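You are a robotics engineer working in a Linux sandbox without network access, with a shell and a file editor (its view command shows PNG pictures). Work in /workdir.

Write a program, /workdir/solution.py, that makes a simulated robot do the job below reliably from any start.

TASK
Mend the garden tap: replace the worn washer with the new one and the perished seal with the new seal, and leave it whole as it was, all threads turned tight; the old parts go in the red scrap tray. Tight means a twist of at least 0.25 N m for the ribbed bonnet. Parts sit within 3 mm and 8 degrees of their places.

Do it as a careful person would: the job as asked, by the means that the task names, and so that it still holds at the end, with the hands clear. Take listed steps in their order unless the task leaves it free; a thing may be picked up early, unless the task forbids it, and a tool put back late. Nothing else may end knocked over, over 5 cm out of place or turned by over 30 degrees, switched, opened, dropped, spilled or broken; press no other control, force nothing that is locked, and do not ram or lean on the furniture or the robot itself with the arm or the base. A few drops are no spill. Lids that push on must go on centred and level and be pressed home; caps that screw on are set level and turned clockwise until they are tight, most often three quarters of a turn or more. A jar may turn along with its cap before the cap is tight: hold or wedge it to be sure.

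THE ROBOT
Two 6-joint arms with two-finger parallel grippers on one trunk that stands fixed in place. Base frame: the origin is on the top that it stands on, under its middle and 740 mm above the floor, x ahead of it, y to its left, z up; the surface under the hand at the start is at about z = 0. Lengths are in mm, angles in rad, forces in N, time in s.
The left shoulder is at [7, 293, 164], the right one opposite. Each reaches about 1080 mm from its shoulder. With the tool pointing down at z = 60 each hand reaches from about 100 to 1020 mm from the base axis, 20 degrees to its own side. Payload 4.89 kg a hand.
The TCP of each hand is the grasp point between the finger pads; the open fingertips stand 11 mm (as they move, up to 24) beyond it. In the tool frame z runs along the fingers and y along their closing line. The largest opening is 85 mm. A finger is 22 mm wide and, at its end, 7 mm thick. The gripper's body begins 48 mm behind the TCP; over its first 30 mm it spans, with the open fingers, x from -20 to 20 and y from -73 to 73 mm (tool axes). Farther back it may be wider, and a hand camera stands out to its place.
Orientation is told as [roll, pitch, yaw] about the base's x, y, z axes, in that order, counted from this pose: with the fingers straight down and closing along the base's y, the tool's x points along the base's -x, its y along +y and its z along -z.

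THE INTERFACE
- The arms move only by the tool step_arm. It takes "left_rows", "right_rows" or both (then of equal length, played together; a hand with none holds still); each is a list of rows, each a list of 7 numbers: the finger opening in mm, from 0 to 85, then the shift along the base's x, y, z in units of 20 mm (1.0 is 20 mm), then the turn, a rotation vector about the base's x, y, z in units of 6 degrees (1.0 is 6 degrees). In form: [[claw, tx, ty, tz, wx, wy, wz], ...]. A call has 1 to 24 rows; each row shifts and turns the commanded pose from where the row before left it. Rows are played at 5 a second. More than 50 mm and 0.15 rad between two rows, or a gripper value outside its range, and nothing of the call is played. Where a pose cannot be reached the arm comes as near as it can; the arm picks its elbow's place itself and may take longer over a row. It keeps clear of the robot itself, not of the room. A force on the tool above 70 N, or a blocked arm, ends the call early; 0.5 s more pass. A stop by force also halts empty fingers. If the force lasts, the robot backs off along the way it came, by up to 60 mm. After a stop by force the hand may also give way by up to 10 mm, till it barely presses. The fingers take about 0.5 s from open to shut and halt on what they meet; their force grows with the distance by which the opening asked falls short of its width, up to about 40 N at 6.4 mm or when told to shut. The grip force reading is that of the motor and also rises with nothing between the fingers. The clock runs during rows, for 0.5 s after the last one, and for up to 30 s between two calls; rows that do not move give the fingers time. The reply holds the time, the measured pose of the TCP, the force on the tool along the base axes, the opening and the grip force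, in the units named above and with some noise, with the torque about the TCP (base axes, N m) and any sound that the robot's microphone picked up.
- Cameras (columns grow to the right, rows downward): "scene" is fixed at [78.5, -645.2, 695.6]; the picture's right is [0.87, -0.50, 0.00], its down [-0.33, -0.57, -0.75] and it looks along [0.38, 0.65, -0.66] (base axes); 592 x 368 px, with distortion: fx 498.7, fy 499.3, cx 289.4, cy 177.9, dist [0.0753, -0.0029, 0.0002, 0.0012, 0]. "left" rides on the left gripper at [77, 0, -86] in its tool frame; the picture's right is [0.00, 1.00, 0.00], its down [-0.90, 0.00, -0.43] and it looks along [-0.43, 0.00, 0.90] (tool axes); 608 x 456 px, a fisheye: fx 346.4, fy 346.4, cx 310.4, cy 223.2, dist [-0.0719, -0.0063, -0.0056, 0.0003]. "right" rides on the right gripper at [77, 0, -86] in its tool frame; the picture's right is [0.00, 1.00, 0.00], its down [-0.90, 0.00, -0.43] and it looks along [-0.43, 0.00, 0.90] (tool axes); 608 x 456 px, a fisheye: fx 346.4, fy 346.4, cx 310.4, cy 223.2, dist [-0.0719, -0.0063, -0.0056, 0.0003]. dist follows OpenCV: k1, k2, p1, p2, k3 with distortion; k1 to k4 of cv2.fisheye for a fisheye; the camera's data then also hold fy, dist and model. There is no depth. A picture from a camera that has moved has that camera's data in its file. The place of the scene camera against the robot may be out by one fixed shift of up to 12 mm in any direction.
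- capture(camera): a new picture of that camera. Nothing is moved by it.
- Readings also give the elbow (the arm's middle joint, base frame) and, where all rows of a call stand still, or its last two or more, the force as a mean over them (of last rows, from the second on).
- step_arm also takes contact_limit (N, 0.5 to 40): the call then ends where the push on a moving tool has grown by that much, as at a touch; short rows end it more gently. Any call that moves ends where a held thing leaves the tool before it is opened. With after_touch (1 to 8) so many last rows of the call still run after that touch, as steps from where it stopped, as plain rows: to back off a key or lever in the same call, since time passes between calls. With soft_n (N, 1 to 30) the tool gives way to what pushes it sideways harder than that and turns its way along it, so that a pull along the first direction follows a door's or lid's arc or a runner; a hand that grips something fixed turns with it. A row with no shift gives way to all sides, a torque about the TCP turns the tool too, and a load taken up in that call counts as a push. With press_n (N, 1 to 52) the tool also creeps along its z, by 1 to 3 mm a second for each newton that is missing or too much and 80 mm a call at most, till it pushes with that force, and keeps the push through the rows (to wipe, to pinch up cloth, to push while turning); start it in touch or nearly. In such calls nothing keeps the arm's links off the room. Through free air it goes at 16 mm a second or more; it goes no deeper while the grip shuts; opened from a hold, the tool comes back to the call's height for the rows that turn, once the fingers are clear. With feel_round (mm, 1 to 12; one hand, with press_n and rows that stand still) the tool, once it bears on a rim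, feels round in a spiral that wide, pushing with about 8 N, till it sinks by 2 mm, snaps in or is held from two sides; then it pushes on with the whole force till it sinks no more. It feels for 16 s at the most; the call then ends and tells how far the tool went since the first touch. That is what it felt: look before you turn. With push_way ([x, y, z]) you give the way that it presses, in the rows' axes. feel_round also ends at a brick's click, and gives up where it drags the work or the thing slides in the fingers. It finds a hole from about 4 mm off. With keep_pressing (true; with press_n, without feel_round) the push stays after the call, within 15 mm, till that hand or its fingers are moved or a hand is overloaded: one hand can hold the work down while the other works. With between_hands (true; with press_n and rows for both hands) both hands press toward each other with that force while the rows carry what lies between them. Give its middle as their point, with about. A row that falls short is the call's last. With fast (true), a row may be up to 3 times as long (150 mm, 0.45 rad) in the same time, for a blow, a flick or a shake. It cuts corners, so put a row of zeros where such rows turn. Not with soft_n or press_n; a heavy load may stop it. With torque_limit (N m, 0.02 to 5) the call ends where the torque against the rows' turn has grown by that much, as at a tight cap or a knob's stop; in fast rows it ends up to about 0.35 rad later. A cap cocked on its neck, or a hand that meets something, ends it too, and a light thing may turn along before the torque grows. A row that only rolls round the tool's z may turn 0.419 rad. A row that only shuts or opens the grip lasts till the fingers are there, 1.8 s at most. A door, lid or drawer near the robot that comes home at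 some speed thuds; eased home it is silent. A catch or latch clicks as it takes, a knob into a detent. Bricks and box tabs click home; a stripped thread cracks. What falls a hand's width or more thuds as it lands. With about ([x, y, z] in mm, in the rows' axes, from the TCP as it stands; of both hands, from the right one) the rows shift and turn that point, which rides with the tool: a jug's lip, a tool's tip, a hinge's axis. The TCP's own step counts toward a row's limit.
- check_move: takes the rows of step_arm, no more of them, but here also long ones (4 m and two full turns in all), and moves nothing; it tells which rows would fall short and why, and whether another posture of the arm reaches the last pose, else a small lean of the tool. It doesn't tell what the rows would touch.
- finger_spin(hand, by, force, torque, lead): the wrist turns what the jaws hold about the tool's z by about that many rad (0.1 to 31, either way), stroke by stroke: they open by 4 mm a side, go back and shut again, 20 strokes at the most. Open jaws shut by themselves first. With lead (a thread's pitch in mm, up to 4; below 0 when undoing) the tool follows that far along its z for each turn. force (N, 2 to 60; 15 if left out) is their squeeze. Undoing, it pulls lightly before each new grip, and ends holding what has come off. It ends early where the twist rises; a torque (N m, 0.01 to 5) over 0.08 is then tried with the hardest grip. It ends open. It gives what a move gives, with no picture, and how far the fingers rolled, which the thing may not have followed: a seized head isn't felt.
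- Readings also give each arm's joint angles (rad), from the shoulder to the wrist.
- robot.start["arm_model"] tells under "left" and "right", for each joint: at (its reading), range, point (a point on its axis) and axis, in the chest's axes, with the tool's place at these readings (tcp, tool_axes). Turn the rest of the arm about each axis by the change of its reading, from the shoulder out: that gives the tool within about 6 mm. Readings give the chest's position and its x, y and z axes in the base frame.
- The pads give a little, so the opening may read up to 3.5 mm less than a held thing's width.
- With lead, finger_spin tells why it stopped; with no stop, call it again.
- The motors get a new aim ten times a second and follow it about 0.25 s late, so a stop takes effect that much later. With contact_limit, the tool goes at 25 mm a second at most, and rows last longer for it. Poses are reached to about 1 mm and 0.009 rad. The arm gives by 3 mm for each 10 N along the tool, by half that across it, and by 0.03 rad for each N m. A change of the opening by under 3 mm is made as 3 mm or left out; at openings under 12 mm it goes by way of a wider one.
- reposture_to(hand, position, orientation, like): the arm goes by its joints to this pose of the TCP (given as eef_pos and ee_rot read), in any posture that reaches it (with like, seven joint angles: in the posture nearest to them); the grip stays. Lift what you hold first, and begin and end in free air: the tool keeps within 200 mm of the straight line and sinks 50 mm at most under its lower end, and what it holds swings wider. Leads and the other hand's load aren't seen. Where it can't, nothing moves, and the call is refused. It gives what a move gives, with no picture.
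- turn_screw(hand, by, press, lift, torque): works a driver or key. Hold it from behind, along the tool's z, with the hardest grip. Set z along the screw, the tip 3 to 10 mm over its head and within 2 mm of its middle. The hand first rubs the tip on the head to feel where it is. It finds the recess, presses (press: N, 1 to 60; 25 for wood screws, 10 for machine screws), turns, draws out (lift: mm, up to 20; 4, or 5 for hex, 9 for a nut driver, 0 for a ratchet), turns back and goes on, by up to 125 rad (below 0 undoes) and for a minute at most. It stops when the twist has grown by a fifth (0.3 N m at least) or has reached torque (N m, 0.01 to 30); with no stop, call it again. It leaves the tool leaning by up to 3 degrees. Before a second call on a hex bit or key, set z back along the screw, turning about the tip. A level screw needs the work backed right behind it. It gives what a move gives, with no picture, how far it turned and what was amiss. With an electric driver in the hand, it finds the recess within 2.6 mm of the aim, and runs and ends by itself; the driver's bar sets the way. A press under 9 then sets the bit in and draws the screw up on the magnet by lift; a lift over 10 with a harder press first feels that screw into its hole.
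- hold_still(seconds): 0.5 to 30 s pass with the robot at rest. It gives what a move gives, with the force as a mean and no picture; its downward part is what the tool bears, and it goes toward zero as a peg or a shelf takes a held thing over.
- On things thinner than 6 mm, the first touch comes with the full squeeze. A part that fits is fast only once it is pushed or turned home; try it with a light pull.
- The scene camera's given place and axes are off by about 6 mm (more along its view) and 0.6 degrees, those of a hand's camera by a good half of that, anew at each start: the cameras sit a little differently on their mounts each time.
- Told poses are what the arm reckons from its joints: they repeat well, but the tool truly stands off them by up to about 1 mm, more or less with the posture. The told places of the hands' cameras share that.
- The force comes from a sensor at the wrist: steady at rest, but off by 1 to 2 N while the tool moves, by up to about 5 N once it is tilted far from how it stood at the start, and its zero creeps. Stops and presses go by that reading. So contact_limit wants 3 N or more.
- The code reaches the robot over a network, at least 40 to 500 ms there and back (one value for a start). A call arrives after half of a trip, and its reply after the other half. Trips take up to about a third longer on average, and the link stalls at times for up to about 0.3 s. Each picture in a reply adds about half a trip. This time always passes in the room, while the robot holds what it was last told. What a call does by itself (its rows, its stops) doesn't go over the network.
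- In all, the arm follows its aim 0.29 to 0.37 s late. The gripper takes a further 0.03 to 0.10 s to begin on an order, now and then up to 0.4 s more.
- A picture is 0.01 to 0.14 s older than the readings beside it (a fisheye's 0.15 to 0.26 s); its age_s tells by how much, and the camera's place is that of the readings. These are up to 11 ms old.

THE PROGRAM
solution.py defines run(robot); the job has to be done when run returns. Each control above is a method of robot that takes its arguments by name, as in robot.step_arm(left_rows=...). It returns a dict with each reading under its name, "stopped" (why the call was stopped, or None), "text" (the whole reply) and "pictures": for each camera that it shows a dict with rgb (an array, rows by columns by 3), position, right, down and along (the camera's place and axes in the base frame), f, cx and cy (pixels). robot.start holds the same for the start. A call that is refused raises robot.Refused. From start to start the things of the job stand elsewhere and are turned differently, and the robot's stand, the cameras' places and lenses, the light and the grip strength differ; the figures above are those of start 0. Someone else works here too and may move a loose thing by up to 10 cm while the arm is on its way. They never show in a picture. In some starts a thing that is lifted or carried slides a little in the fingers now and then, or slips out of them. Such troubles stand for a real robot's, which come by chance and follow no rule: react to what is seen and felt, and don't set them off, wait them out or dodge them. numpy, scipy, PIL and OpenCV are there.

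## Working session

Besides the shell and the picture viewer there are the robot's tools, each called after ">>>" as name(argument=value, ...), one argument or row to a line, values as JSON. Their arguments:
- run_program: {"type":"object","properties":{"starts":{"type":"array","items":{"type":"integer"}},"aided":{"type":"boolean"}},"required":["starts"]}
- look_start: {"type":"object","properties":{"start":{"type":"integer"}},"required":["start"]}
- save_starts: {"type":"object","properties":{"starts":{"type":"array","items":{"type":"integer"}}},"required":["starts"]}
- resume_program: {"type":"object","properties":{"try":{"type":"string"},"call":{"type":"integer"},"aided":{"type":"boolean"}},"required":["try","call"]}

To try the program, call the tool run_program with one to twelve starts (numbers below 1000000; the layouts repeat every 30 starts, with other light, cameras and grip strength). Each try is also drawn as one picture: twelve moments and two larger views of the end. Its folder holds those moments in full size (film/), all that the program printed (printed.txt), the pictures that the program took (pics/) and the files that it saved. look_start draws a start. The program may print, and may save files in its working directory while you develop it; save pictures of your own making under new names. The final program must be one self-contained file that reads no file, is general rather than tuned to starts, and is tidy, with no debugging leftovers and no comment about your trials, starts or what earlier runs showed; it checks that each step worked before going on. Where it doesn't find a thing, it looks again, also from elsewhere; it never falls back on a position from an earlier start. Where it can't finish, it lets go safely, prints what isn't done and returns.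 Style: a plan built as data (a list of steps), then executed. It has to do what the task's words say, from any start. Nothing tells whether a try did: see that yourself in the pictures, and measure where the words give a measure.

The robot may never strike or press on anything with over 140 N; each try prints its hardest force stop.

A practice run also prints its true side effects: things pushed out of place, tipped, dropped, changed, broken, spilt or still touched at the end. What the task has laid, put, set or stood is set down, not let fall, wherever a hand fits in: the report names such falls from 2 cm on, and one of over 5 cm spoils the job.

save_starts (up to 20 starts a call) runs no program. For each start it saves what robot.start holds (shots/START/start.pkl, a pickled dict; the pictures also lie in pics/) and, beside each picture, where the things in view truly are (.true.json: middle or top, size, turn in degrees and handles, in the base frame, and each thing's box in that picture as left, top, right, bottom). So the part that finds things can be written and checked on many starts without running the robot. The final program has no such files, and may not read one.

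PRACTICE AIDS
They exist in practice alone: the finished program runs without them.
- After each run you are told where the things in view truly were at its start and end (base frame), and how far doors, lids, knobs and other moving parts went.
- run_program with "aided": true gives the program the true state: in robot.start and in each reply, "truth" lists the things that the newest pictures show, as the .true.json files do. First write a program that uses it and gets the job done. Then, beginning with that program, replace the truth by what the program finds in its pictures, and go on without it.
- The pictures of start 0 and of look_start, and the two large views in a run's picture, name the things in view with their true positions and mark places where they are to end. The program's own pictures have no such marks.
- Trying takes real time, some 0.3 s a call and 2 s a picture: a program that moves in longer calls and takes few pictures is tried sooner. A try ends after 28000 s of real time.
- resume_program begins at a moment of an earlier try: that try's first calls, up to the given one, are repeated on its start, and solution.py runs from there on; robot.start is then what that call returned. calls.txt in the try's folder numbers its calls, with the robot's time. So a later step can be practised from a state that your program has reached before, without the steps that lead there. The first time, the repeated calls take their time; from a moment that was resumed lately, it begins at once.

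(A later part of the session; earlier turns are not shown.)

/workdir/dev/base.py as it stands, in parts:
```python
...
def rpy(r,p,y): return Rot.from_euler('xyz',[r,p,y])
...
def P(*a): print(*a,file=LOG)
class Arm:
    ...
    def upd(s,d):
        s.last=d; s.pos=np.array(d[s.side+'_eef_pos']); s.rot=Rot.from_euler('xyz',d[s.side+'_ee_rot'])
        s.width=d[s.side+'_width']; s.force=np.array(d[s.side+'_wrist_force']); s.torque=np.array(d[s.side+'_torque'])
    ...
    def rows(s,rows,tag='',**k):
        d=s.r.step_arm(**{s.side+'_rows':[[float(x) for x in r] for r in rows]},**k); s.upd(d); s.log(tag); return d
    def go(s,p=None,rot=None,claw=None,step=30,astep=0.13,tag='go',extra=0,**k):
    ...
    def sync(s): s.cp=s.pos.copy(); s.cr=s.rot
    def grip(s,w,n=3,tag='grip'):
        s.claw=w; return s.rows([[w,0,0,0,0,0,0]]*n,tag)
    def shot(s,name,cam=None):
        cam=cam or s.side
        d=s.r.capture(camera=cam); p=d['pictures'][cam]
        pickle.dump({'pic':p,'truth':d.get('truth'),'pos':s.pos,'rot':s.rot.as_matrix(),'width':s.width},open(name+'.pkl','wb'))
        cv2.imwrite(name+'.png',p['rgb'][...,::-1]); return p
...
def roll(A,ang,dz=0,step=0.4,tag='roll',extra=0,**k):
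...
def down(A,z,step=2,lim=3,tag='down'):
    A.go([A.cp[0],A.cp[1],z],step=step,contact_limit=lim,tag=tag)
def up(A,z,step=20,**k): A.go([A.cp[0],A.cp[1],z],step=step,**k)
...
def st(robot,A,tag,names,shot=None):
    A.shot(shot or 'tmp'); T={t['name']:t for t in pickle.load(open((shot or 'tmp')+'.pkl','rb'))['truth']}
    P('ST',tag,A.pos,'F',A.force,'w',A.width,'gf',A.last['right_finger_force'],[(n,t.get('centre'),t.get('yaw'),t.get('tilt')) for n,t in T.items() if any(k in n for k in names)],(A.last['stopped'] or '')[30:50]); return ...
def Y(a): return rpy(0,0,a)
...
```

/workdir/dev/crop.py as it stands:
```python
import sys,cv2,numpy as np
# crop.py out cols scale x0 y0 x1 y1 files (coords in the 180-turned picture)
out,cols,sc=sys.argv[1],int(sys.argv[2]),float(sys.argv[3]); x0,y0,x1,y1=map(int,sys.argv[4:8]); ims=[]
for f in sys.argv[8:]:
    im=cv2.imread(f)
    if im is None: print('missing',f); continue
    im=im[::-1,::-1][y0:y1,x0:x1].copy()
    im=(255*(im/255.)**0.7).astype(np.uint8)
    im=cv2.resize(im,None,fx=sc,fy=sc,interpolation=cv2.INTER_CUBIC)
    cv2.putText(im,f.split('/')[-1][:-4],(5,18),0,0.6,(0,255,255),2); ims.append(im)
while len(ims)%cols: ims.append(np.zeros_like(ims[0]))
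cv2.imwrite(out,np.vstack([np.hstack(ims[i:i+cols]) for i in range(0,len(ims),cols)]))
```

```bash
cd /workdir && for d in runs/00[3-9]_start0 runs/01[01]_start0; do grep -h -m6 '^turn' $d/log.txt $d/printed.txt 2>/dev/null | cut -c1-200 | head -8; done; cat > dev/m13.py <<'EOF'
def run(robot):
    A=Arm(robot,'right'); A.claw=0; c=np.array([268.,-50.]); S=['bonnet']
    def sample(tag,n=5):
        ts=[]
        for i in range(n):
            d=robot.hold_still(seconds=0.5); A.upd(d); ts.append(A.torque)
        ts=np.array(ts); P('ST',tag,'yaw',A.last['right_ee_rot'][2],'Tz',ts[:,2],'Txy',np.abs(ts[:,:2]).max(),'w',A.width,'gf',A.last['right_finger_force'],[l for l in d['text'].split('\n') if 'heard' in l or 'mean' in l])
    sample('full'); A.grip(50,2); sample('open',2); A.grip(34,3); sample('soft'); 
    A.grip(50,2); A.go([c[0],c[1],117],Y(0.3),extra=1); A.grip(34,3); sample('soft regrip'); A.grip(0,2); sample('full regrip')
    for i in range(10):
        A.rows([[0,0,0,0,0,0,-0.015/np.radians(6)]]); sample(f'turn {-(i+1)*0.015:.3f}',3)
        if abs(A.torque[2])>0.9: break
    st(robot,A,'after',S); A.grip(50,2); A.sync(); st(robot,A,'open',S)
    A.go([c[0],c[1],117],Y(0.3),extra=1)
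    d=robot.finger_spin(hand='right',by=1.0,force=30,torque=0.4,lead=2); A.upd(d); A.sync(); P('ST spin',[l for l in d['text'].split('\n') if not l.startswith(('left','chest'))],{k:v for k,v in d.items() if not k.startswith(('left','right','chest','text','truth','pictures'))}); st(robot,A,'spun',S)
    A.claw=50; A.go([c[0],c[1],117],Y(0.3),extra=1); A.grip(0,2)
    for i in range(6):
        A.rows([[0,0,0,0,0,0,0.012/np.radians(6)]]); sample(f'back {(i+1)*0.012:.3f}',3)
    st(robot,A,'after',S)
    d=robot.finger_spin(hand='right',by=1.0,force=30,torque=0.4,lead=2); A.upd(d); A.sync(); P('ST spin',[l for l in d['text'].split('\n') if not l.startswith(('left','chest'))]); st(robot,A,'spun',S)
    A.claw=55; A.grip(55,1); up(A,230); roll(A,-A.rot.as_euler('xyz')[2]); S=['wheel','spindle']
    A.go([367,60,230],Y(0),claw=60,step=45); up(A,30,45); up(A,23,extra=1); A.grip(0,2); st(robot,A,'wheel held',S); up(A,230,40); A.go([c[0],c[1],230],Y(-1.57),step=45); up(A,185); down(A,150,2,lim=10); st(robot,A,'wheel on',S,'l1')
    for i in range(10):
        up(A,A.cp[2]-2.5,extra=2); h=[l for l in A.last['text'].split('\n') if 'heard' in l]; st(robot,A,f'push {h}',S)
        if A.force[2]>48: break
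    A.grip(60,2); A.sync(); st(robot,A,'open',S); A.go([c[0],c[1],163],extra=1); A.grip(0,2)
    for i in range(4):
        up(A,A.cp[2]+1.2,extra=2); h=[l for l in A.last['text'].split('\n') if 'heard' in l]; st(robot,A,f'pull {h}',S)
    A.grip(60,2); up(A,230); st(robot,A,'end',S,'end')
EOF
cat dev/base.py dev/m13.py > solution.py
```

```text
turn right t 112.9 pos [268.2 -49.9 117.7] rot [0.003, -0.002, -1.459] F [ 2.9 -1.6  2.2] T [ 0.03  0.04 -0.02] w 38.1 gf 39.9 stop None
turn right t 114.5 pos [268.2 -49.9 117.7] rot [0.003, -0.002, -1.424] F [-0.1 -0.8  3. ] T [ 0.11  0.07 -0.02] w 38.1 gf 39.6 stop None
turn right t 116.2 pos [268.2 -49.9 117.7] rot [0.004, -0.002, -1.381] F [ 2.6 -2.3  2. ] T [ 0.07 -0.02 -0.02] w 38.1 gf 40.1 stop None
turn right t 117.8 pos [268.2 -50.  117.8] rot [0.003, 0.0, -1.34] F [ 2.5 -2.9  2.6] T [ 0.14  0.02 -0.03] w 38.1 gf 39.2 stop None
turn right t 120.0 pos [268.2 -50.  117.8] rot [0.003, 0.0, -1.299] F [-0.3 -0.3  1.6] T [ 0.02  0.   -0.03] w 38.1 gf 39.8 stop None
turn right t 121.7 pos [268.2 -50.  117.8] rot [0.003, 0.0, -1.264] F [-0.6 -0.1  2.7] T [-0.03 -0.01 -0.03] w 38.1 gf 39.7 stop None
```

>>> resume_program(
  try="037_start0",
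  call=381,
  aided=true,
)

```text
start 0: the program ran to its end; ended at 888 s after 151 calls; force stops 0; side effects: none; picture: runs/038_start0/film.png
truly, at the start (base frame, mm): new washer middle [427.0, -39.0, 16.0], turned 81.0 degrees; new seal middle [307.0, -209.0, 21.0], turned -127.0 degrees; ribbed bonnet middle [268.0, -50.0, 110.0], turned -90.0 degrees; blue handwheel middle [268.0, -50.0, 152.0], turned -90.0 degrees; perished seal middle [268.0, -50.0, 90.0], turned -90.0 degrees; tap scrap top [288.0, 200.0, 4.0], turned -90.0 degrees; garden tap leaflet middle [560.0, -97.0, 133.0], turned -92.0 degrees; red scrap tray middle [288.0, 200.0, 11.0], turned -90.0 degrees; single bobbin block middle [307.0, -209.0, 11.0], turned -127.0 degrees
truly, at the end (base frame, mm): new seal middle [267.0, -50.0, 90.0], turned -147.0 degrees; ribbed bonnet middle [268.0, -50.0, 110.0], turned -28.0 degrees; blue handwheel middle [268.0, -50.0, 152.0], turned -90.0 degrees; worn washer middle [288.0, 225.0, 20.0], turned -106.0 degrees; perished seal middle [266.0, 158.0, 6.0], turned -89.0 degrees; tap scrap top [288.0, 200.0, 4.0], turned -90.0 degrees; single bobbin block middle [306.0, -203.0, 11.0], turned -127.0 degrees; garden tap leaflet middle [560.0, -97.0, 133.0], turned -92.0 degrees; red scrap tray middle [288.0, 200.0, 11.0], turned -90.0 degrees
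```

```bash
cd /workdir && cat runs/038_start0/log.txt | grep '^ST\|^  ' | sed 's/new seal/ring/; s/ the force on the to//; s/brass //; s/ribbed //; s/blue hand//' | cut -c1-700
```

```text
ST full yaw -1.018 Tz [-0.14 -0.03  0.07  0.03  0.07] Txy 0.54 w 37.4 gf 38.3 ['left_mean force: [-1.25, -1.1, -1.36]', 'right_mean force: [0.71, -0.96, 1.05]']
ST open yaw -1.018 Tz [0.02 0.02] Txy 0.13 w 50.0 gf 0.1 ['left_mean force: [-1.3, -1.14, -1.31]', 'right_mean force: [0.5, -0.94, 0.16]']
ST soft yaw -1.016 Tz [0.03 0.09 0.01 0.05 0.09] Txy 0.36 w 37.4 gf 19.9 ['left_mean force: [-1.28, -1.1, -1.3]', 'right_mean force: [0.66, -0.95, 0.69]']
ST soft regrip yaw 0.318 Tz [ 0.15 -0.1  -0.07  0.15 -0.02] Txy 0.16 w 38.8 gf 23.3 ['left_mean force: [-1.2, -1.15, -1.31]', 'right_mean force: [-0.19, -0.29, -0.38]']
ST full regrip yaw 0.319 Tz [ 0.06  0.08 -0.17 -0.06  0.15] Txy 0.41 w 38.8 gf 39.1 ['left_mean force: [-1.22, -1.05, -1.36]', 'right_mean force: [-0.32, -0.33, -0.39]']
ST turn -0.015 yaw 0.302 Tz [ 0.05 -0.09 -0.11] Txy 0.39 w 38.8 gf 38.7 ['left_mean force: [-1.17, -1.11, -1.33]', 'right_mean force: [-0.65, -0.66, -0.27]']
ST turn -0.030 yaw 0.291 Tz [-0.1   0.3  -0.21] Txy 0.21 w 38.8 gf 38.8 ['left_mean force: [-1.24, -1.1, -1.32]', 'right_mean force: [-0.58, -0.59, -0.41]']
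ST turn -0.045 yaw 0.272 Tz [ 0.05 -0.08  0.15] Txy 0.28 w 38.8 gf 37.9 ['left_mean force: [-1.19, -1.11, -1.32]', 'right_mean force: [-0.57, -0.57, -0.49]']
ST turn -0.060 yaw 0.26 Tz [ 0.09 -0.2  -0.22] Txy 0.25 w 38.8 gf 38.7 ['left_mean force: [-1.23, -1.1, -1.31]', 'right_mean force: [0.03, -0.42, -0.75]']
ST turn -0.075 yaw 0.241 Tz [ 0.22 -0.17 -0.14] Txy 0.41 w 38.8 gf 38.5 ['left_mean force: [-1.18, -1.09, -1.28]', 'right_mean force: [-0.59, -0.82, -0.47]']
ST turn -0.090 yaw 0.229 Tz [-0.1   0.06 -0.16] Txy 0.42 w 38.8 gf 38.2 ['left_mean force: [-1.21, -1.07, -1.29]', 'right_mean force: [-0.51, -0.81, -0.55]']
ST turn -0.105 yaw 0.209 Tz [0.19 0.14 0.02] Txy 0.43 w 38.8 gf 38.6 ['left_mean force: [-1.23, -1.04, -1.29]', 'right_mean force: [-1.85, 1.1, -0.54]']
ST turn -0.120 yaw 0.197 Tz [-0.04 -0.28  0.17] Txy 0.23 w 38.8 gf 38.0 ['left_mean force: [-1.18, -1.03, -1.25]', 'right_mean force: [-0.2, -0.95, -0.6]']
ST turn -0.135 yaw 0.182 Tz [-0.14  0.08 -0.03] Txy 0.38 w 38.8 gf 37.4 ['left_mean force: [-1.21, -1.01, -1.26]', 'right_mean force: [0.65, -0.62, -0.91]']
ST turn -0.150 yaw 0.167 Tz [-0.04  0.11 -0.32] Txy 0.42 w 38.5 gf 37.4 ['left_mean force: [-1.2, -1.02, -1.21]', 'right_mean force: [-0.02, -0.76, -0.67]']
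ST after [267.3 -50.3 117.2] F [-0.2 -1.  -0.3] w 38.5 gf 37.4 [('bonnet', [268.0, -50.0, 110.0], -27.0, 0)] 
ST open [267.3 -50.3 117.1] F [ 0.6 -0.5 -1. ] w 49.7 gf 0.1 [('bonnet', [268.0, -50.0, 110.0], -27.0, 0)] 
ST spin ['time: 768.8', 'right_eef_pos: [268.8, -49.9, 117.2]', 'right_ee_rot: [0.0, -0.002, 0.042]', 'right_wrist_force: [0.3, -0.6, -0.1]', 'right_mean force: [0.44, -0.47, -0.09]', 'right_torque: [0.11, 0.06, 0.0]', 'right_width: 58.1', 'right_finger_force: 0.0', 'right_joint angles: [0.737, -0.035, 0.0, 2.232, 2.199, 1.573, 0.695]', 'right_elbow: [43.9, -424.9, 589.0]', 'fingers rolled: 0.0', 'strokes: 2', 'stopped: the twist at the wrist rose to the torque asked for'] {'stopped': 'the twist at the wrist rose to the torque asked for', 'time': 768.8, 'fingers rolled': 0.0, 'strokes': 2}
ST spun [268.8 -49.9 117.2] F [ 0.3 -0.6 -0.1] w 58.1 gf 0.0 [('bonnet', [268.0, -50.0, 110.0], -29.0, 0)]  the torque asked fo
ST back 0.012 yaw 0.314 Tz [ 0.05 -0.2  -0.18] Txy 0.46 w 38.8 gf 39.4 ['left_mean force: [-1.19, -1.03, -1.27]', 'right_mean force: [0.58, -0.83, -0.23]']
ST back 0.024 yaw 0.326 Tz [ 0.02  0.07 -0.15] Txy 0.46 w 38.8 gf 39.5 ['left_mean force: [-1.18, -1.04, -1.29]', 'right_mean force: [0.66, -0.74, -0.26]']
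ST back 0.036 yaw 0.337 Tz [-0.14  0.26 -0.03] Txy 0.18 w 38.8 gf 39.4 ['left_mean force: [-1.21, -1.05, -1.27]', 'right_mean force: [0.78, -0.72, -0.25]']
ST back 0.048 yaw 0.351 Tz [-0.21  0.09  0.12] Txy 0.46 w 38.8 gf 38.9 ['left_mean force: [-1.24, -1.06, -1.25]', 'right_mean force: [0.84, -0.76, -0.2]']
ST back 0.060 yaw 0.363 Tz [ 0.22 -0.13 -0.07] Txy 0.41 w 38.8 gf 38.6 ['left_mean force: [-1.21, -1.02, -1.29]', 'right_mean force: [1.01, -0.67, -0.4]']
ST back 0.072 yaw 0.375 Tz [0.08 0.12 0.29] Txy 0.46 w 38.8 gf 38.7 ['left_mean force: [-1.19, -1.03, -1.31]', 'right_mean force: [1.43, -0.52, -0.4]']
ST after [267.4 -50.2 117.2] F [ 2.2  0.2 -0.4] w 38.8 gf 38.7 [('bonnet', [268.0, -50.0, 110.0], -28.0, 0)] 
ST spin ['time: 820.0', 'right_eef_pos: [267.9, -50.3, 116.4]', 'right_ee_rot: [-0.005, 0.002, 0.361]', 'right_wrist_force: [0.7, -0.4, -1.0]', 'right_mean force: [0.78, -0.61, -1.16]', 'right_torque: [0.07, 0.11, 0.01]', 'right_width: 58.1', 'right_finger_force: 0.0', 'right_joint angles: [0.74, -0.033, 0.0, 2.231, 2.196, 1.574, 0.379]', 'right_elbow: [45.0, -424.1, 589.0]', 'fingers rolled: 0.0', 'strokes: 2', 'stopped: the twist at the wrist rose to the torque asked for']
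ST spun [267.9 -50.3 116.4] F [ 0.7 -0.4 -1. ] w 58.1 gf 0.0 [('bonnet', [268.0, -50.0, 110.0], -28.0, 0)]  the torque asked fo
ST wheel held [366.8  60.1  23.1] F [ 0.4 -1.1  0.5] w 40.2 gf 39.2 [('wheel', [367.0, 60.0, 11.0], 0.0, 0)] 
ST wheel on [268.3 -50.  164.5] F [-0.4 -1.1  0.7] w 40.2 gf 39.6 [('wheel', [268.0, -51.0, 153.0], -90.0, 0)] : the force on the t
ST push [] [268.4 -49.8 164.5] F [-0.8 -1.6  4.8] w 40.2 gf 39.8 [('wheel', [268.0, -50.0, 153.0], -90.0, 0)] 
ST push [] [268.4 -49.9 164.4] F [-1.  -1.1 12. ] w 40.2 gf 39.5 [('wheel', [268.0, -50.0, 153.0], -90.0, 0)] 
ST push [] [268.6 -49.8 164.3] F [-1.7 -1.4 17.1] w 40.2 gf 39.3 [('wheel', [268.0, -50.0, 153.0], -90.0, 0)] 
      ['heard: snap']
ST push ['heard: snap'] [268.4 -49.5 163.3] F [-3.1 -2.2 22.4] w 40.2 gf 39.5 [('wheel', [268.0, -50.0, 152.0], -90.0, 0)] 
ST push [] [268.8 -49.3 163.1] F [-3.1 -3.1 27.1] w 40.2 gf 39.7 [('wheel', [269.0, -50.0, 151.0], -90.0, 0)] 
ST push [] [269.  -49.3 162.6] F [-5.  -4.7 32.8] w 40.2 gf 39.2 [('wheel', [269.0, -50.0, 151.0], -90.0, 0)] 
ST push [] [268.9 -49.1 161.4] F [-5.3 -4.5 35.2] w 40.2 gf 39.0 [('wheel', [269.0, -50.0, 151.0], -90.0, 0)] 
ST push [] [269.  -48.6 155.4] F [-4.  -4.1 27.9] w 40.2 gf 37.8 [('wheel', [269.0, -50.0, 151.0], -90.0, 0)] 
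ST push [] [269.  -48.7 155.4] F [-3.5 -2.2 32.4] w 40.2 gf 38.2 [('wheel', [269.0, -50.0, 151.0], -90.0, 0)] 
ST push [] [269.  -49.2 149.4] F [-1.2 -0.4 25.2] w 39.9 gf 38.0 [('wheel', [269.0, -50.0, 151.0], -90.0, 0)] 
ST open [269.  -49.2 149.4] F [ 0.8 -0.7  0.1] w 60.5 gf 0.0 [('wheel', [269.0, -50.0, 152.0], -90.0, 0)] 
ST pull [] [267.2 -50.8 154.3] F [ 0.1  0.1 -1.3] w 40.2 gf 39.6 [('wheel', [267.0, -50.0, 152.0], -90.0, 1)] 
ST pull [] [267.2 -50.8 154.6] F [-0.3 -0.3 -2.3] w 40.2 gf 39.7 [('wheel', [267.0, -50.0, 153.0], -90.0, 1)] 
ST pull [] [267.2 -50.8 154.7] F [ 0.3 -0.2 -6.6] w 40.2 gf 39.3 [('wheel', [267.0, -50.0, 153.0], -90.0, 1)] 
ST pull [] [267.2 -50.9 154.7] F [  0.6   0.2 -10.4] w 40.2 gf 39.5 [('wheel', [267.0, -50.0, 153.0], -90.0, 1)] 
ST end [267.2 -51.  220.9] F [ 0.5 -0.8 -0.3] w 60.5 gf 0.0 [('wheel', [268.0, -50.0, 152.0], -90.0, 0)] 
```

```bash
cd /workdir && for d in runs/020_start0 runs/020_start27; do grep -n -B3 -A3 -m1 'w 38\.[0-9] gf 3\|w 37\.[0-9] gf 3' $d/log.txt | cut -c1-140; done; grep -h 'w 28.0 gf 20\|w 28.7' runs/028_start0/log.txt | cut -c1-140; grep -h -B12 -m1 '^turn' runs/0*_start0/log.txt runs/0*_start0/printed.txt 2>/dev/null | cut -c1-200 | tail -14; cat dev/e10.py | cut -c1-260
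```

```text
36-go t 51.2 [267.7 -50.8 229.8] F [ 1.  -0.1 -0.9] Tz 0.0 w 54.9 gf 0.1 
37-go t 53.0 [267.9 -50.8 117.1] F [ 0.4 -0.9 -0.5] Tz 0.01 w 54.9 gf 0.1 
38-roll t 54.3 [267.9 -50.8 117.2] F [ 0.7 -0.3 -0.5] Tz 0.01 w 54.9 gf 0.0 
39:grip t 56.4 [267.9 -50.7 117.4] F [ 0.1 -1.3  0.4] Tz 0.03 w 38.5 gf 39.4 
40-go t 57.8 [267.9 -50.7 117.4] F [ 2.  -0.1 -4.2] Tz -0.03 w 38.5 gf 39.4 
41-roll t 61.9 [267.6 -50.1 119. ] F [-1.1  4.4 -3.5] Tz -0.03 w 38.5 gf 38.8 
42-ST stroke [267.6 -50.1 119. ] [-1.1  4.4 -3.5] [-0.02  0.02 -0.03]
35-go t 54.9 [267.8 -50.5 230.5] F [ 0.3  0.4 -0.3] Tz 0.0 w 54.8 gf 0.0 
36-go t 56.9 [268.3 -50.6 117.1] F [0.3 0.1 0.4] Tz 0.01 w 54.8 gf 0.1 
37-roll t 58.3 [268.5 -50.6 117. ] F [-0.5  0.1  0.3] Tz 0.01 w 54.8 gf 0.1 
38:grip t 60.6 [268.1 -50.4 117.1] F [-0.4  0.6  0.4] Tz -0.03 w 38.4 gf 34.4 
39-go t 62.0 [268.1 -50.4 117.1] F [ 0.9  0.1 -1.6] Tz -0.03 w 38.4 gf 34.3 
40-roll t 66.1 [267.7 -50.  118.8] F [-3.1 -0.4 -0.6] Tz -0.03 w 38.4 gf 34.5 
41-ST stroke [267.7 -50.  118.8] [-3.1 -0.4 -0.6] [ 0.26  0.02 -0.03]
grip t 223.6 [268.2 -49.8 118.1] F [ 0.2 -0.2  0.6] Tz -0.1 w 28.0 gf 20.0 
grip t 226.9 [268.2 -49.9 117.8] F [ 0.1 -0.5 -0.2] Tz 0.04 w 28.7 gf 24.2 
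go right t 89.5 pos [ 400.1 -140.4  216.8] rot [0.0, 0.0, 0.0] F [ 0.1  0.  -1.4] T [-0.02  0.01  0.02] w 40.2 gf 39.4 stop None
go right t 91.9 pos [ 399.9 -139.8   32.6] rot [0.0, 0.0, 0.0] F [ 0.5 -0.4  0. ] T [0.05 0.06 0.03] w 40.2 gf 39.7 stop None
setdown right t 94.3 pos [ 400.3 -140.    23.1] rot [0.0, 0.0, 0.0] F [ 0.6 -0.5  0.1] T [0.04 0.04 0.01] w 40.2 gf 39.9 stop stopped in row 8 (right hand): the force on the tool changed by as much as
      ["stopped in row 8 (right hand): the force on the tool changed by as much as was asked; the commanded pose now lies on the row's line, as far along as the tool got"]
grip right t 96.2 pos [ 400.3 -140.    23. ] rot [0.0, 0.0, 0.0] F [ 0.4 -0.7 -0.2] T [0.09 0.06 0.01] w 60.9 gf 0.1 stop None
go right t 97.6 pos [ 399.6 -140.    69.7] rot [0.0, 0.0, 0.0] F [-0.1 -0.3 -0.7] T [ 0.03 -0.01  0.  ] w 60.9 gf 0.0 stop None
   TRUTH [('blue handwheel', [400.0, -140.0, 11.0], -90.0, 0, [0.0, 22.0])]
go right t 100.8 pos [ 399.3 -140.   220. ] rot [0.002, -0.002, 0.0] F [-0.4 -0.3 -1.7] T [ 0.04 -0.05  0.  ] w 60.9 gf 0.0 stop None
go right t 104.3 pos [267.5 -49.8 219.9] rot [-0.004, 0.0, -1.501] F [ 0.2 -0.2 -1.2] T [0.04 0.03 0.01] w 60.9 gf 0.1 stop None
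go right t 105.7 pos [267.7 -49.9 164.7] rot [-0.005, -0.002, -1.498] F [ 0.  -0.6 -0.3] T [ 0.07 -0.01  0.03] w 60.9 gf 0.0 stop None
go right t 107.8 pos [267.6 -50.3 116.9] rot [-0.005, 0.0, -1.498] F [ 0.2 -0.7  0. ] T [0.1  0.03 0.  ] w 60.9 gf 0.0 stop None
grip right t 110.6 pos [268.3 -50.2 117.7] rot [0.0, 0.0, -1.501] F [ 2.5 -2.3  2.3] T [ 0.11 -0.03 -0.04] w 38.1 gf 39.9 stop None
turn right t 112.9 pos [268.2 -49.9 117.7] rot [0.003, -0.002, -1.459] F [ 2.9 -1.6  2.2] T [ 0.03  0.04 -0.02] w 38.1 gf 39.9 stop None
def st(robot,A,tag,shot=None):
    if shot:
        A.shot(shot); T={t['name']:t for t in pickle.load(open(shot+'.pkl','rb'))['truth']}
    else: T=truth(robot.capture(camera='right'))
    r=T.get('new seal',{}); b=T.get('single bobbin block',{})
    P('ST',tag,A.pos,'F',A.force[2],'w',A.width,'gf',A.last['right_finger_force'],'ring',r.get('centre'),r.get('tilt'),r.get('foot_top_z'),'blk',b.get('centre'),(A.last['stopped'] or '')[30:50]); return r
def run(robot):
    T=truth(robot.start); c=np.array(T['new seal']['centre'])
    k0={431:0,355:1,387:2,305:3,357:4,381:5}[int(c[0])]
    A=Arm(robot,'right'); A.claw=48
    A.go([c[0],c[1],330],step=45)
    A.go([c[0],c[1],60],claw=48,step=45); A.go([c[0],c[1],38.5])
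    if k0 in(0,1,4):
        ask={0:29,1:30.5,4:28}[k0]
        A.rows([[40,0,0,0,0,0,0]]*2+[[ask,0,0,0,0,0,0]]*2,'grip'); A.claw=ask; st(robot,A,'g')
        for z in (40,41.5,43,44.5,46):
            A.go([c[0],c[1],z]); st(robot,A,z,f'z{z}')
        A.grip(0); st(robot,A,'shut','shut')
    else:
        A.grip(42,2)
        d=robot.finger_spin(hand='right',by=1.5,force={2:3,3:6,5:2}[k0],lead=-4); A.upd(d); A.sync(); P('ST',[l for l in d['text'].split('\n') if not l.startswith(('left','right','chest'))]); st(robot,A,'spin','spin')
        p=A.pos+[0,0,12]
        d=robot.reposture_to(hand='right',position=list(p),orientation=list(d['right_ee_rot'])); A.upd(d); A.sync(); st(robot,A,'rep','rep')
        return
    up(A,60); r=st(robot,A,'up')
    if r['centre'][2]<30: return
    A.go([c[0]-10,c[1]-75,60]); A.go([c[0]-10,c[1]-75,32])
    for w in (12,15.5,19,22.5,26,29.5,33,36.5): A.grip(w,2); st(robot,A,f'open{w}')
    A.grip(46); r=st(robot,A,'free'); c=r['centre']
    A.go([c[0],c[1],32]); down(A,20); up(A,A.pos[2]+0.5)
    for w in (40,35,31.5,28): A.grip(w,3); st(robot,A,f'close{w}')
    up(A,40,5); st(robot,A,'lift')
```

```bash
cd /workdir && cat > dev/m14.py <<'EOF'
def run(robot):
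    A=Arm(robot,'right'); A.claw=0; c=np.array([268.,-50.]); S=['bonnet']
    def sample(tag,n=3):
        ts=[A.torque]
        for i in range(n-1):
            d=robot.hold_still(seconds=0.5); A.upd(d); ts.append(A.torque)
        ts=np.array(ts); P('ST',tag,'yaw',A.last['right_ee_rot'][2],'Tz',ts[:,2],'Txy',np.abs(ts[:,:2]).max(),'F',A.force,'w',A.width)
    roll(A,-3.3,dz=-1.05,extra=1); sample('near'); st(robot,A,'near',S)
    for i in range(30):
        d=roll(A,-0.05,dz=-0.016); h=[l for l in d['text'].split('\n') if 'heard' in l]; sample(f'{i} {h}',2)
        if i%5==4: st(robot,A,'..',S)
    st(robot,A,'end',S)
    for i in range(3):
        d=roll(A,0.3,step=0.3); sample('back',2); st(robot,A,'back',S)
EOF
cat dev/base.py dev/m14.py > solution.py
```

```text
(no output)
```

>>> resume_program(
  try="037_start0",
  call=380,
  aided=true,
)

```text
start 0: the program ran to its end; ended at 752 s after 80 calls; force stops 0; side effects: tap bonnet is still touched; picture: runs/039_start0/film.png
truly, at the start (base frame, mm): new washer middle [427.0, -39.0, 16.0], turned 81.0 degrees; new seal middle [307.0, -209.0, 21.0], turned -127.0 degrees; ribbed bonnet middle [268.0, -50.0, 110.0], turned -90.0 degrees; blue handwheel middle [268.0, -50.0, 152.0], turned -90.0 degrees; perished seal middle [268.0, -50.0, 90.0], turned -90.0 degrees; tap scrap top [288.0, 200.0, 4.0], turned -90.0 degrees; garden tap leaflet middle [560.0, -97.0, 133.0], turned -92.0 degrees; red scrap tray middle [288.0, 200.0, 11.0], turned -90.0 degrees; single bobbin block middle [307.0, -209.0, 11.0], turned -127.0 degrees
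truly, at the end (base frame, mm): new seal middle [267.0, -50.0, 90.0], turned -149.0 degrees; brass spindle middle [267.0, -50.0, 125.0], turned -90.0 degrees; ribbed bonnet middle [268.0, -50.0, 110.0], turned -29.0 degrees; blue handwheel middle [367.0, 60.0, 11.0], turned 0.0 degrees; worn washer middle [288.0, 225.0, 20.0], turned -106.0 degrees; perished seal middle [266.0, 158.0, 6.0], turned -89.0 degrees; tap scrap top [288.0, 200.0, 4.0], turned -90.0 degrees; single bobbin block middle [306.0, -203.0, 11.0], turned -127.0 degrees; red scrap tray middle [288.0, 200.0, 11.0], turned -90.0 degrees; garden tap leaflet middle [560.0, -97.0, 133.0], turned -92.0 degrees
```

```bash
cd /workdir && cat runs/039_start0/log.txt | grep '^ST\|^  ' | sed 's/new seal/ring/; s/ the force on the to//; s/brass //; s/ribbed //; s/blue hand//' | cut -c1-200
```

```text
ST near yaw -0.07 Tz [0.07 0.05 0.04] Txy 0.12 F [ 0.3 -1.   0.1] w 38.1
ST near [268.2 -49.9 118.9] F [ 0.3 -1.   0.1] w 38.1 gf 39.8 [('bonnet', [268.0, -50.0, 110.0], 29.0, 0)] 
ST 0 [] yaw -0.115 Tz [0.05 0.01] Txy 0.17 F [-0.1 -1.2  0.5] w 38.1
ST 1 [] yaw -0.171 Tz [0.05 0.04] Txy 0.07 F [-0.6 -0.5  0.5] w 38.1
ST 2 [] yaw -0.218 Tz [0.04 0.03] Txy 0.2 F [ 0.7 -1.4  1.1] w 38.1
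ST 3 [] yaw -0.271 Tz [0.04 0.05] Txy 0.1 F [ 0.6 -0.4 -0.9] w 38.1
ST 4 [] yaw -0.318 Tz [0.05 0.04] Txy 0.08 F [ 0.3 -0.3 -0.2] w 38.1
ST .. [268.2 -49.8 118.9] F [ 0.3 -0.3 -0.2] w 38.1 gf 38.7 [('bonnet', [268.0, -50.0, 110.0], 15.0, 0)] 
ST 5 [] yaw -0.37 Tz [0.04 0.01] Txy 0.05 F [ 0.1 -0.5  0.2] w 38.1
ST 6 [] yaw -0.418 Tz [0.06 0.06] Txy 0.19 F [-0.2 -0.9 -0.4] w 38.1
ST 7 [] yaw -0.47 Tz [0.05 0.02] Txy 0.12 F [ 0.2 -0.2  0. ] w 38.1
ST 8 [] yaw -0.515 Tz [0.04 0.02] Txy 0.09 F [0.4 0.  0. ] w 38.1
ST 9 [] yaw -0.567 Tz [0.04 0.03] Txy 0.07 F [-0.1 -0.5  0.3] w 38.1
ST .. [268.2 -49.8 118.8] F [-0.1 -0.5  0.3] w 38.1 gf 39.1 [('bonnet', [268.0, -50.0, 110.0], 0.0, 0)] 
ST 10 [] yaw -0.62 Tz [0.05 0.05] Txy 0.13 F [-0.1 -0.7 -1. ] w 38.1
ST 11 [] yaw -0.665 Tz [0.04 0.01] Txy 0.09 F [ 0.  -0.4 -0.6] w 38.1
ST 12 [] yaw -0.721 Tz [0.04 0.02] Txy 0.19 F [-0.3 -1.1 -0.4] w 38.1
ST 13 [] yaw -0.764 Tz [ 0.04 -0.01] Txy 0.14 F [0.4 0.  0. ] w 38.1
ST 14 [] yaw -0.82 Tz [0.06 0.03] Txy 0.18 F [ 0.5 -1.1 -0.4] w 38.1
ST .. [268.2 -49.8 118.8] F [ 0.5 -1.1 -0.4] w 38.1 gf 38.2 [('bonnet', [268.0, -50.0, 110.0], -15.0, 0)] 
ST 15 [] yaw -0.868 Tz [0.05 0.04] Txy 0.2 F [-0.6 -1.2 -0.9] w 38.1
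ST 16 [] yaw -0.92 Tz [0.05 0.01] Txy 0.24 F [ 0.5 -0.5  0.3] w 38.1
ST 17 [] yaw -0.962 Tz [0.2  0.07] Txy 0.41 F [ 1.  -0.7  0.2] w 38.1
ST 18 [] yaw -1.009 Tz [0.3  0.14] Txy 0.37 F [ 1.1  0.4 -0.8] w 38.1
ST 19 [] yaw -1.058 Tz [0.81 0.37] Txy 0.48 F [ 1.4 -0.6 -0.2] w 38.1
ST .. [268.2 -49.8 119. ] F [ 1.4 -0.6 -0.2] w 38.1 gf 37.8 [('bonnet', [268.0, -50.0, 110.0], -28.0, 0)] 
ST 20 [] yaw -1.105 Tz [0.74 0.42] Txy 0.27 F [ 0.7  0.  -0.1] w 38.5
ST 21 [] yaw -1.159 Tz [0.6  0.43] Txy 0.29 F [-0.5 -2.4 -0.5] w 38.5
ST 22 [] yaw -1.213 Tz [0.49 0.34] Txy 0.35 F [-2.9 -0.1 -0.3] w 38.8
ST 23 [] yaw -1.26 Tz [0.45 0.36] Txy 0.08 F [-1.2 -1.7  0.1] w 38.8
ST 24 [] yaw -1.316 Tz [0.13 0.16] Txy 0.33 F [-0.2 -1.3  1.9] w 38.8
ST .. [268.2 -49.9 119.6] F [-0.2 -1.3  1.9] w 38.8 gf 39.7 [('bonnet', [268.0, -50.0, 110.0], -30.0, 0)] 
ST 25 [] yaw -1.367 Tz [0.31 0.24] Txy 0.29 F [ 0.  -1.3  2. ] w 38.8
ST 26 [] yaw -1.417 Tz [0.23 0.13] Txy 0.2 F [-0.3 -1.9  1.2] w 38.8
ST 27 [] yaw -1.468 Tz [0.15 0.04] Txy 0.22 F [-0.6 -1.   1.7] w 38.5
ST 28 [] yaw -1.522 Tz [ 0.01 -0.2 ] Txy 0.19 F [ 0.1 -0.6 -0.5] w 38.1
ST 29 [] yaw -1.564 Tz [0.39 0.04] Txy 0.28 F [ 0.7 -0.5 -0.6] w 37.4
ST .. [268.2 -49.6 119.3] F [ 0.7 -0.5 -0.6] w 37.4 gf 38.2 [('bonnet', [268.0, -50.0, 110.0], -30.0, 0)] 
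ST end [268.2 -49.6 119.3] F [ 0.7 -0.5 -0.6] w 37.4 gf 38.2 [('bonnet', [268.0, -50.0, 110.0], -30.0, 0)] 
ST back yaw -1.274 Tz [-0.33 -0.08] Txy 0.39 F [ 0.6 -1.4  1.3] w 38.8
ST back [268.3 -50.1 119.1] F [ 0.6 -1.4  1.3] w 38.8 gf 39.5 [('bonnet', [268.0, -50.0, 110.0], -30.0, 0)] 
ST back yaw -0.977 Tz [-0.74 -0.44] Txy 0.21 F [-0.3 -2.   3. ] w 38.1
ST back [268.4 -50.2 119.1] F [-0.3 -2.   3. ] w 38.1 gf 39.0 [('bonnet', [268.0, -50.0, 110.0], -29.0, 0)] 
ST back yaw -0.666 Tz [-0.24 -0.02] Txy 0.3 F [ 0.5 -1.   1.7] w 38.8
ST back [268.6 -50.2 118.7] F [ 0.5 -1.   1.7] w 38.8 gf 40.5 [('bonnet', [268.0, -50.0, 110.0], -29.0, 0)] 
```

```bash
cd /workdir && R=runs/036_start0; python3 dev/crop.py v/a.png 6 1.5 220 40 400 280 $R/t1.png $R/b2.png $R/b3.png $R/h0.png $R/h1.png $R/h4.png $R/i0.png $R/i1.png $R/i2.png $R/s00.png $R/s02.png $R/r0d.png $R/j0.png $R/j2.png $R/k0.png $R/k1.png runs/037_start0/l0.png runs/038_start0/end.png
```

```text
(no output)
```

View /workdir/v/a.png

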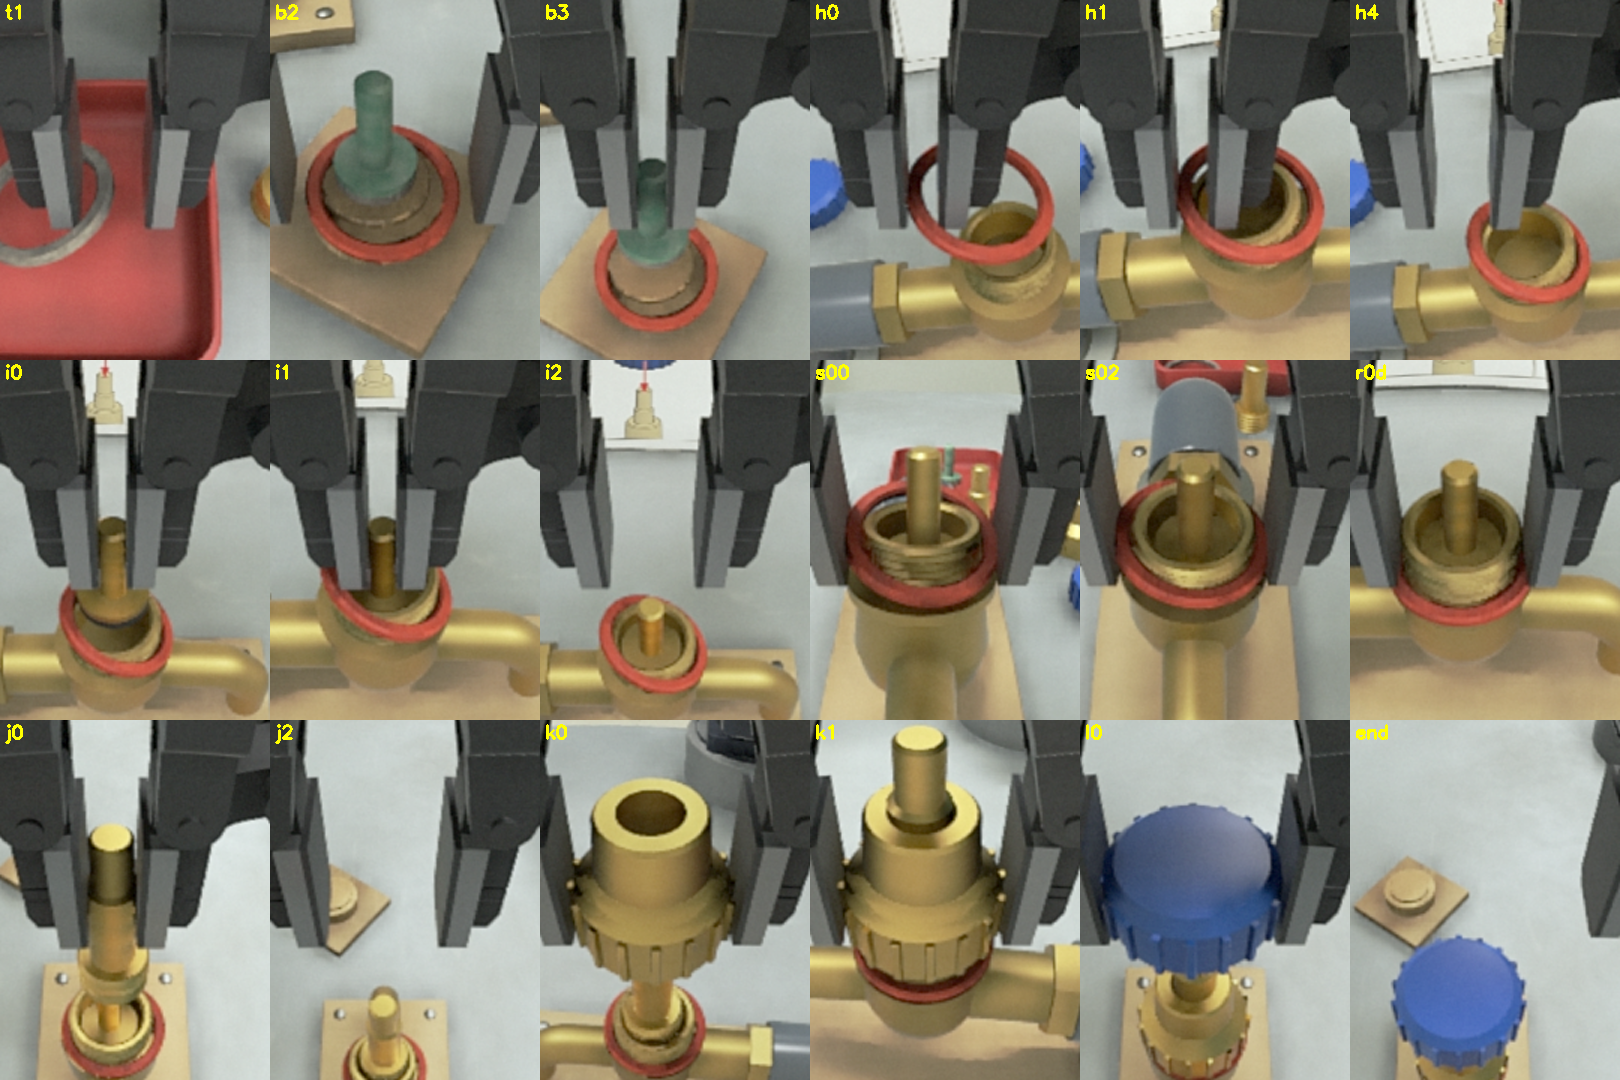

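```bash
cd /workdir && cat > dev/m15.py <<'EOF'
def run(robot):
    A=Arm(robot,'right'); A.claw=85
    up(A,230); A.go([300,0,230],Y(0),step=45)
    k=0
    for p,r in [((330,95,150),Y(0)),((330,95,230),Y(0)),((335,100,110),rpy(0,-0.7,0)),((350,95,70),rpy(0,-0.9,0))]:
        A.go(p,r,extra=1); A.shot(f'v{k}'); k+=1
    A.go([335,100,130],rpy(0,-0.5,0)); A.go([335,100,200],Y(0)); A.go([420,-39,200])
    for p,r in [((427,-39,110),Y(0)),((420,-39,60),rpy(0,-0.6,0))]:
        A.go(p,r,extra=1); A.shot(f'v{k}'); k+=1
    A.go([420,-39,200],Y(0)); A.go([307,-209,200]);
    for p,r in [((307,-209,110),Y(0)),((315,-209,60),rpy(0,-0.7,0))]:
        A.go(p,r,extra=1); A.shot(f'v{k}'); k+=1
EOF
cat dev/base.py dev/m15.py > solution.py
```

```text
(no output)
```

>>> resume_program(
  try="020_start0",
  call=111,
  aided=true,
)

```text
start 0: the program ran to its end; ended at 256 s after 23 calls; force stops 0; side effects: none; picture: runs/040_start0/film.png
truly, at the start (base frame, mm): new washer middle [427.0, -39.0, 16.0], turned 81.0 degrees; new seal middle [307.0, -209.0, 21.0], turned -127.0 degrees; ribbed bonnet middle [268.0, -50.0, 110.0], turned -90.0 degrees; blue handwheel middle [268.0, -50.0, 152.0], turned -90.0 degrees; perished seal middle [268.0, -50.0, 90.0], turned -90.0 degrees; tap scrap top [288.0, 200.0, 4.0], turned -90.0 degrees; garden tap leaflet middle [560.0, -97.0, 133.0], turned -92.0 degrees; red scrap tray middle [288.0, 200.0, 11.0], turned -90.0 degrees; single bobbin block middle [307.0, -209.0, 11.0], turned -127.0 degrees
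truly, at the end (base frame, mm): new washer middle [427.0, -39.0, 16.0], turned 81.0 degrees; new seal middle [307.0, -209.0, 21.0], turned -127.0 degrees; ribbed bonnet middle [368.0, 129.0, 19.0], turned 138.0 degrees; blue handwheel middle [367.0, 60.0, 11.0], turned 0.0 degrees; perished seal middle [268.0, -50.0, 90.0], turned -90.0 degrees; tap scrap top [288.0, 200.0, 4.0], turned -90.0 degrees; single bobbin block middle [307.0, -209.0, 11.0], turned -127.0 degrees; garden tap leaflet middle [560.0, -97.0, 133.0], turned -92.0 degrees; red scrap tray middle [288.0, 200.0, 11.0], turned -90.0 degrees
```

```bash
cd /workdir && R=runs/040_start0; grep -c stopped $R/log.txt; python3 dev/crop.py v/a.png 2 2.2 130 130 480 400 $R/v0.png $R/v3.png $R/v5.png $R/v7.png
```

```text
1
```

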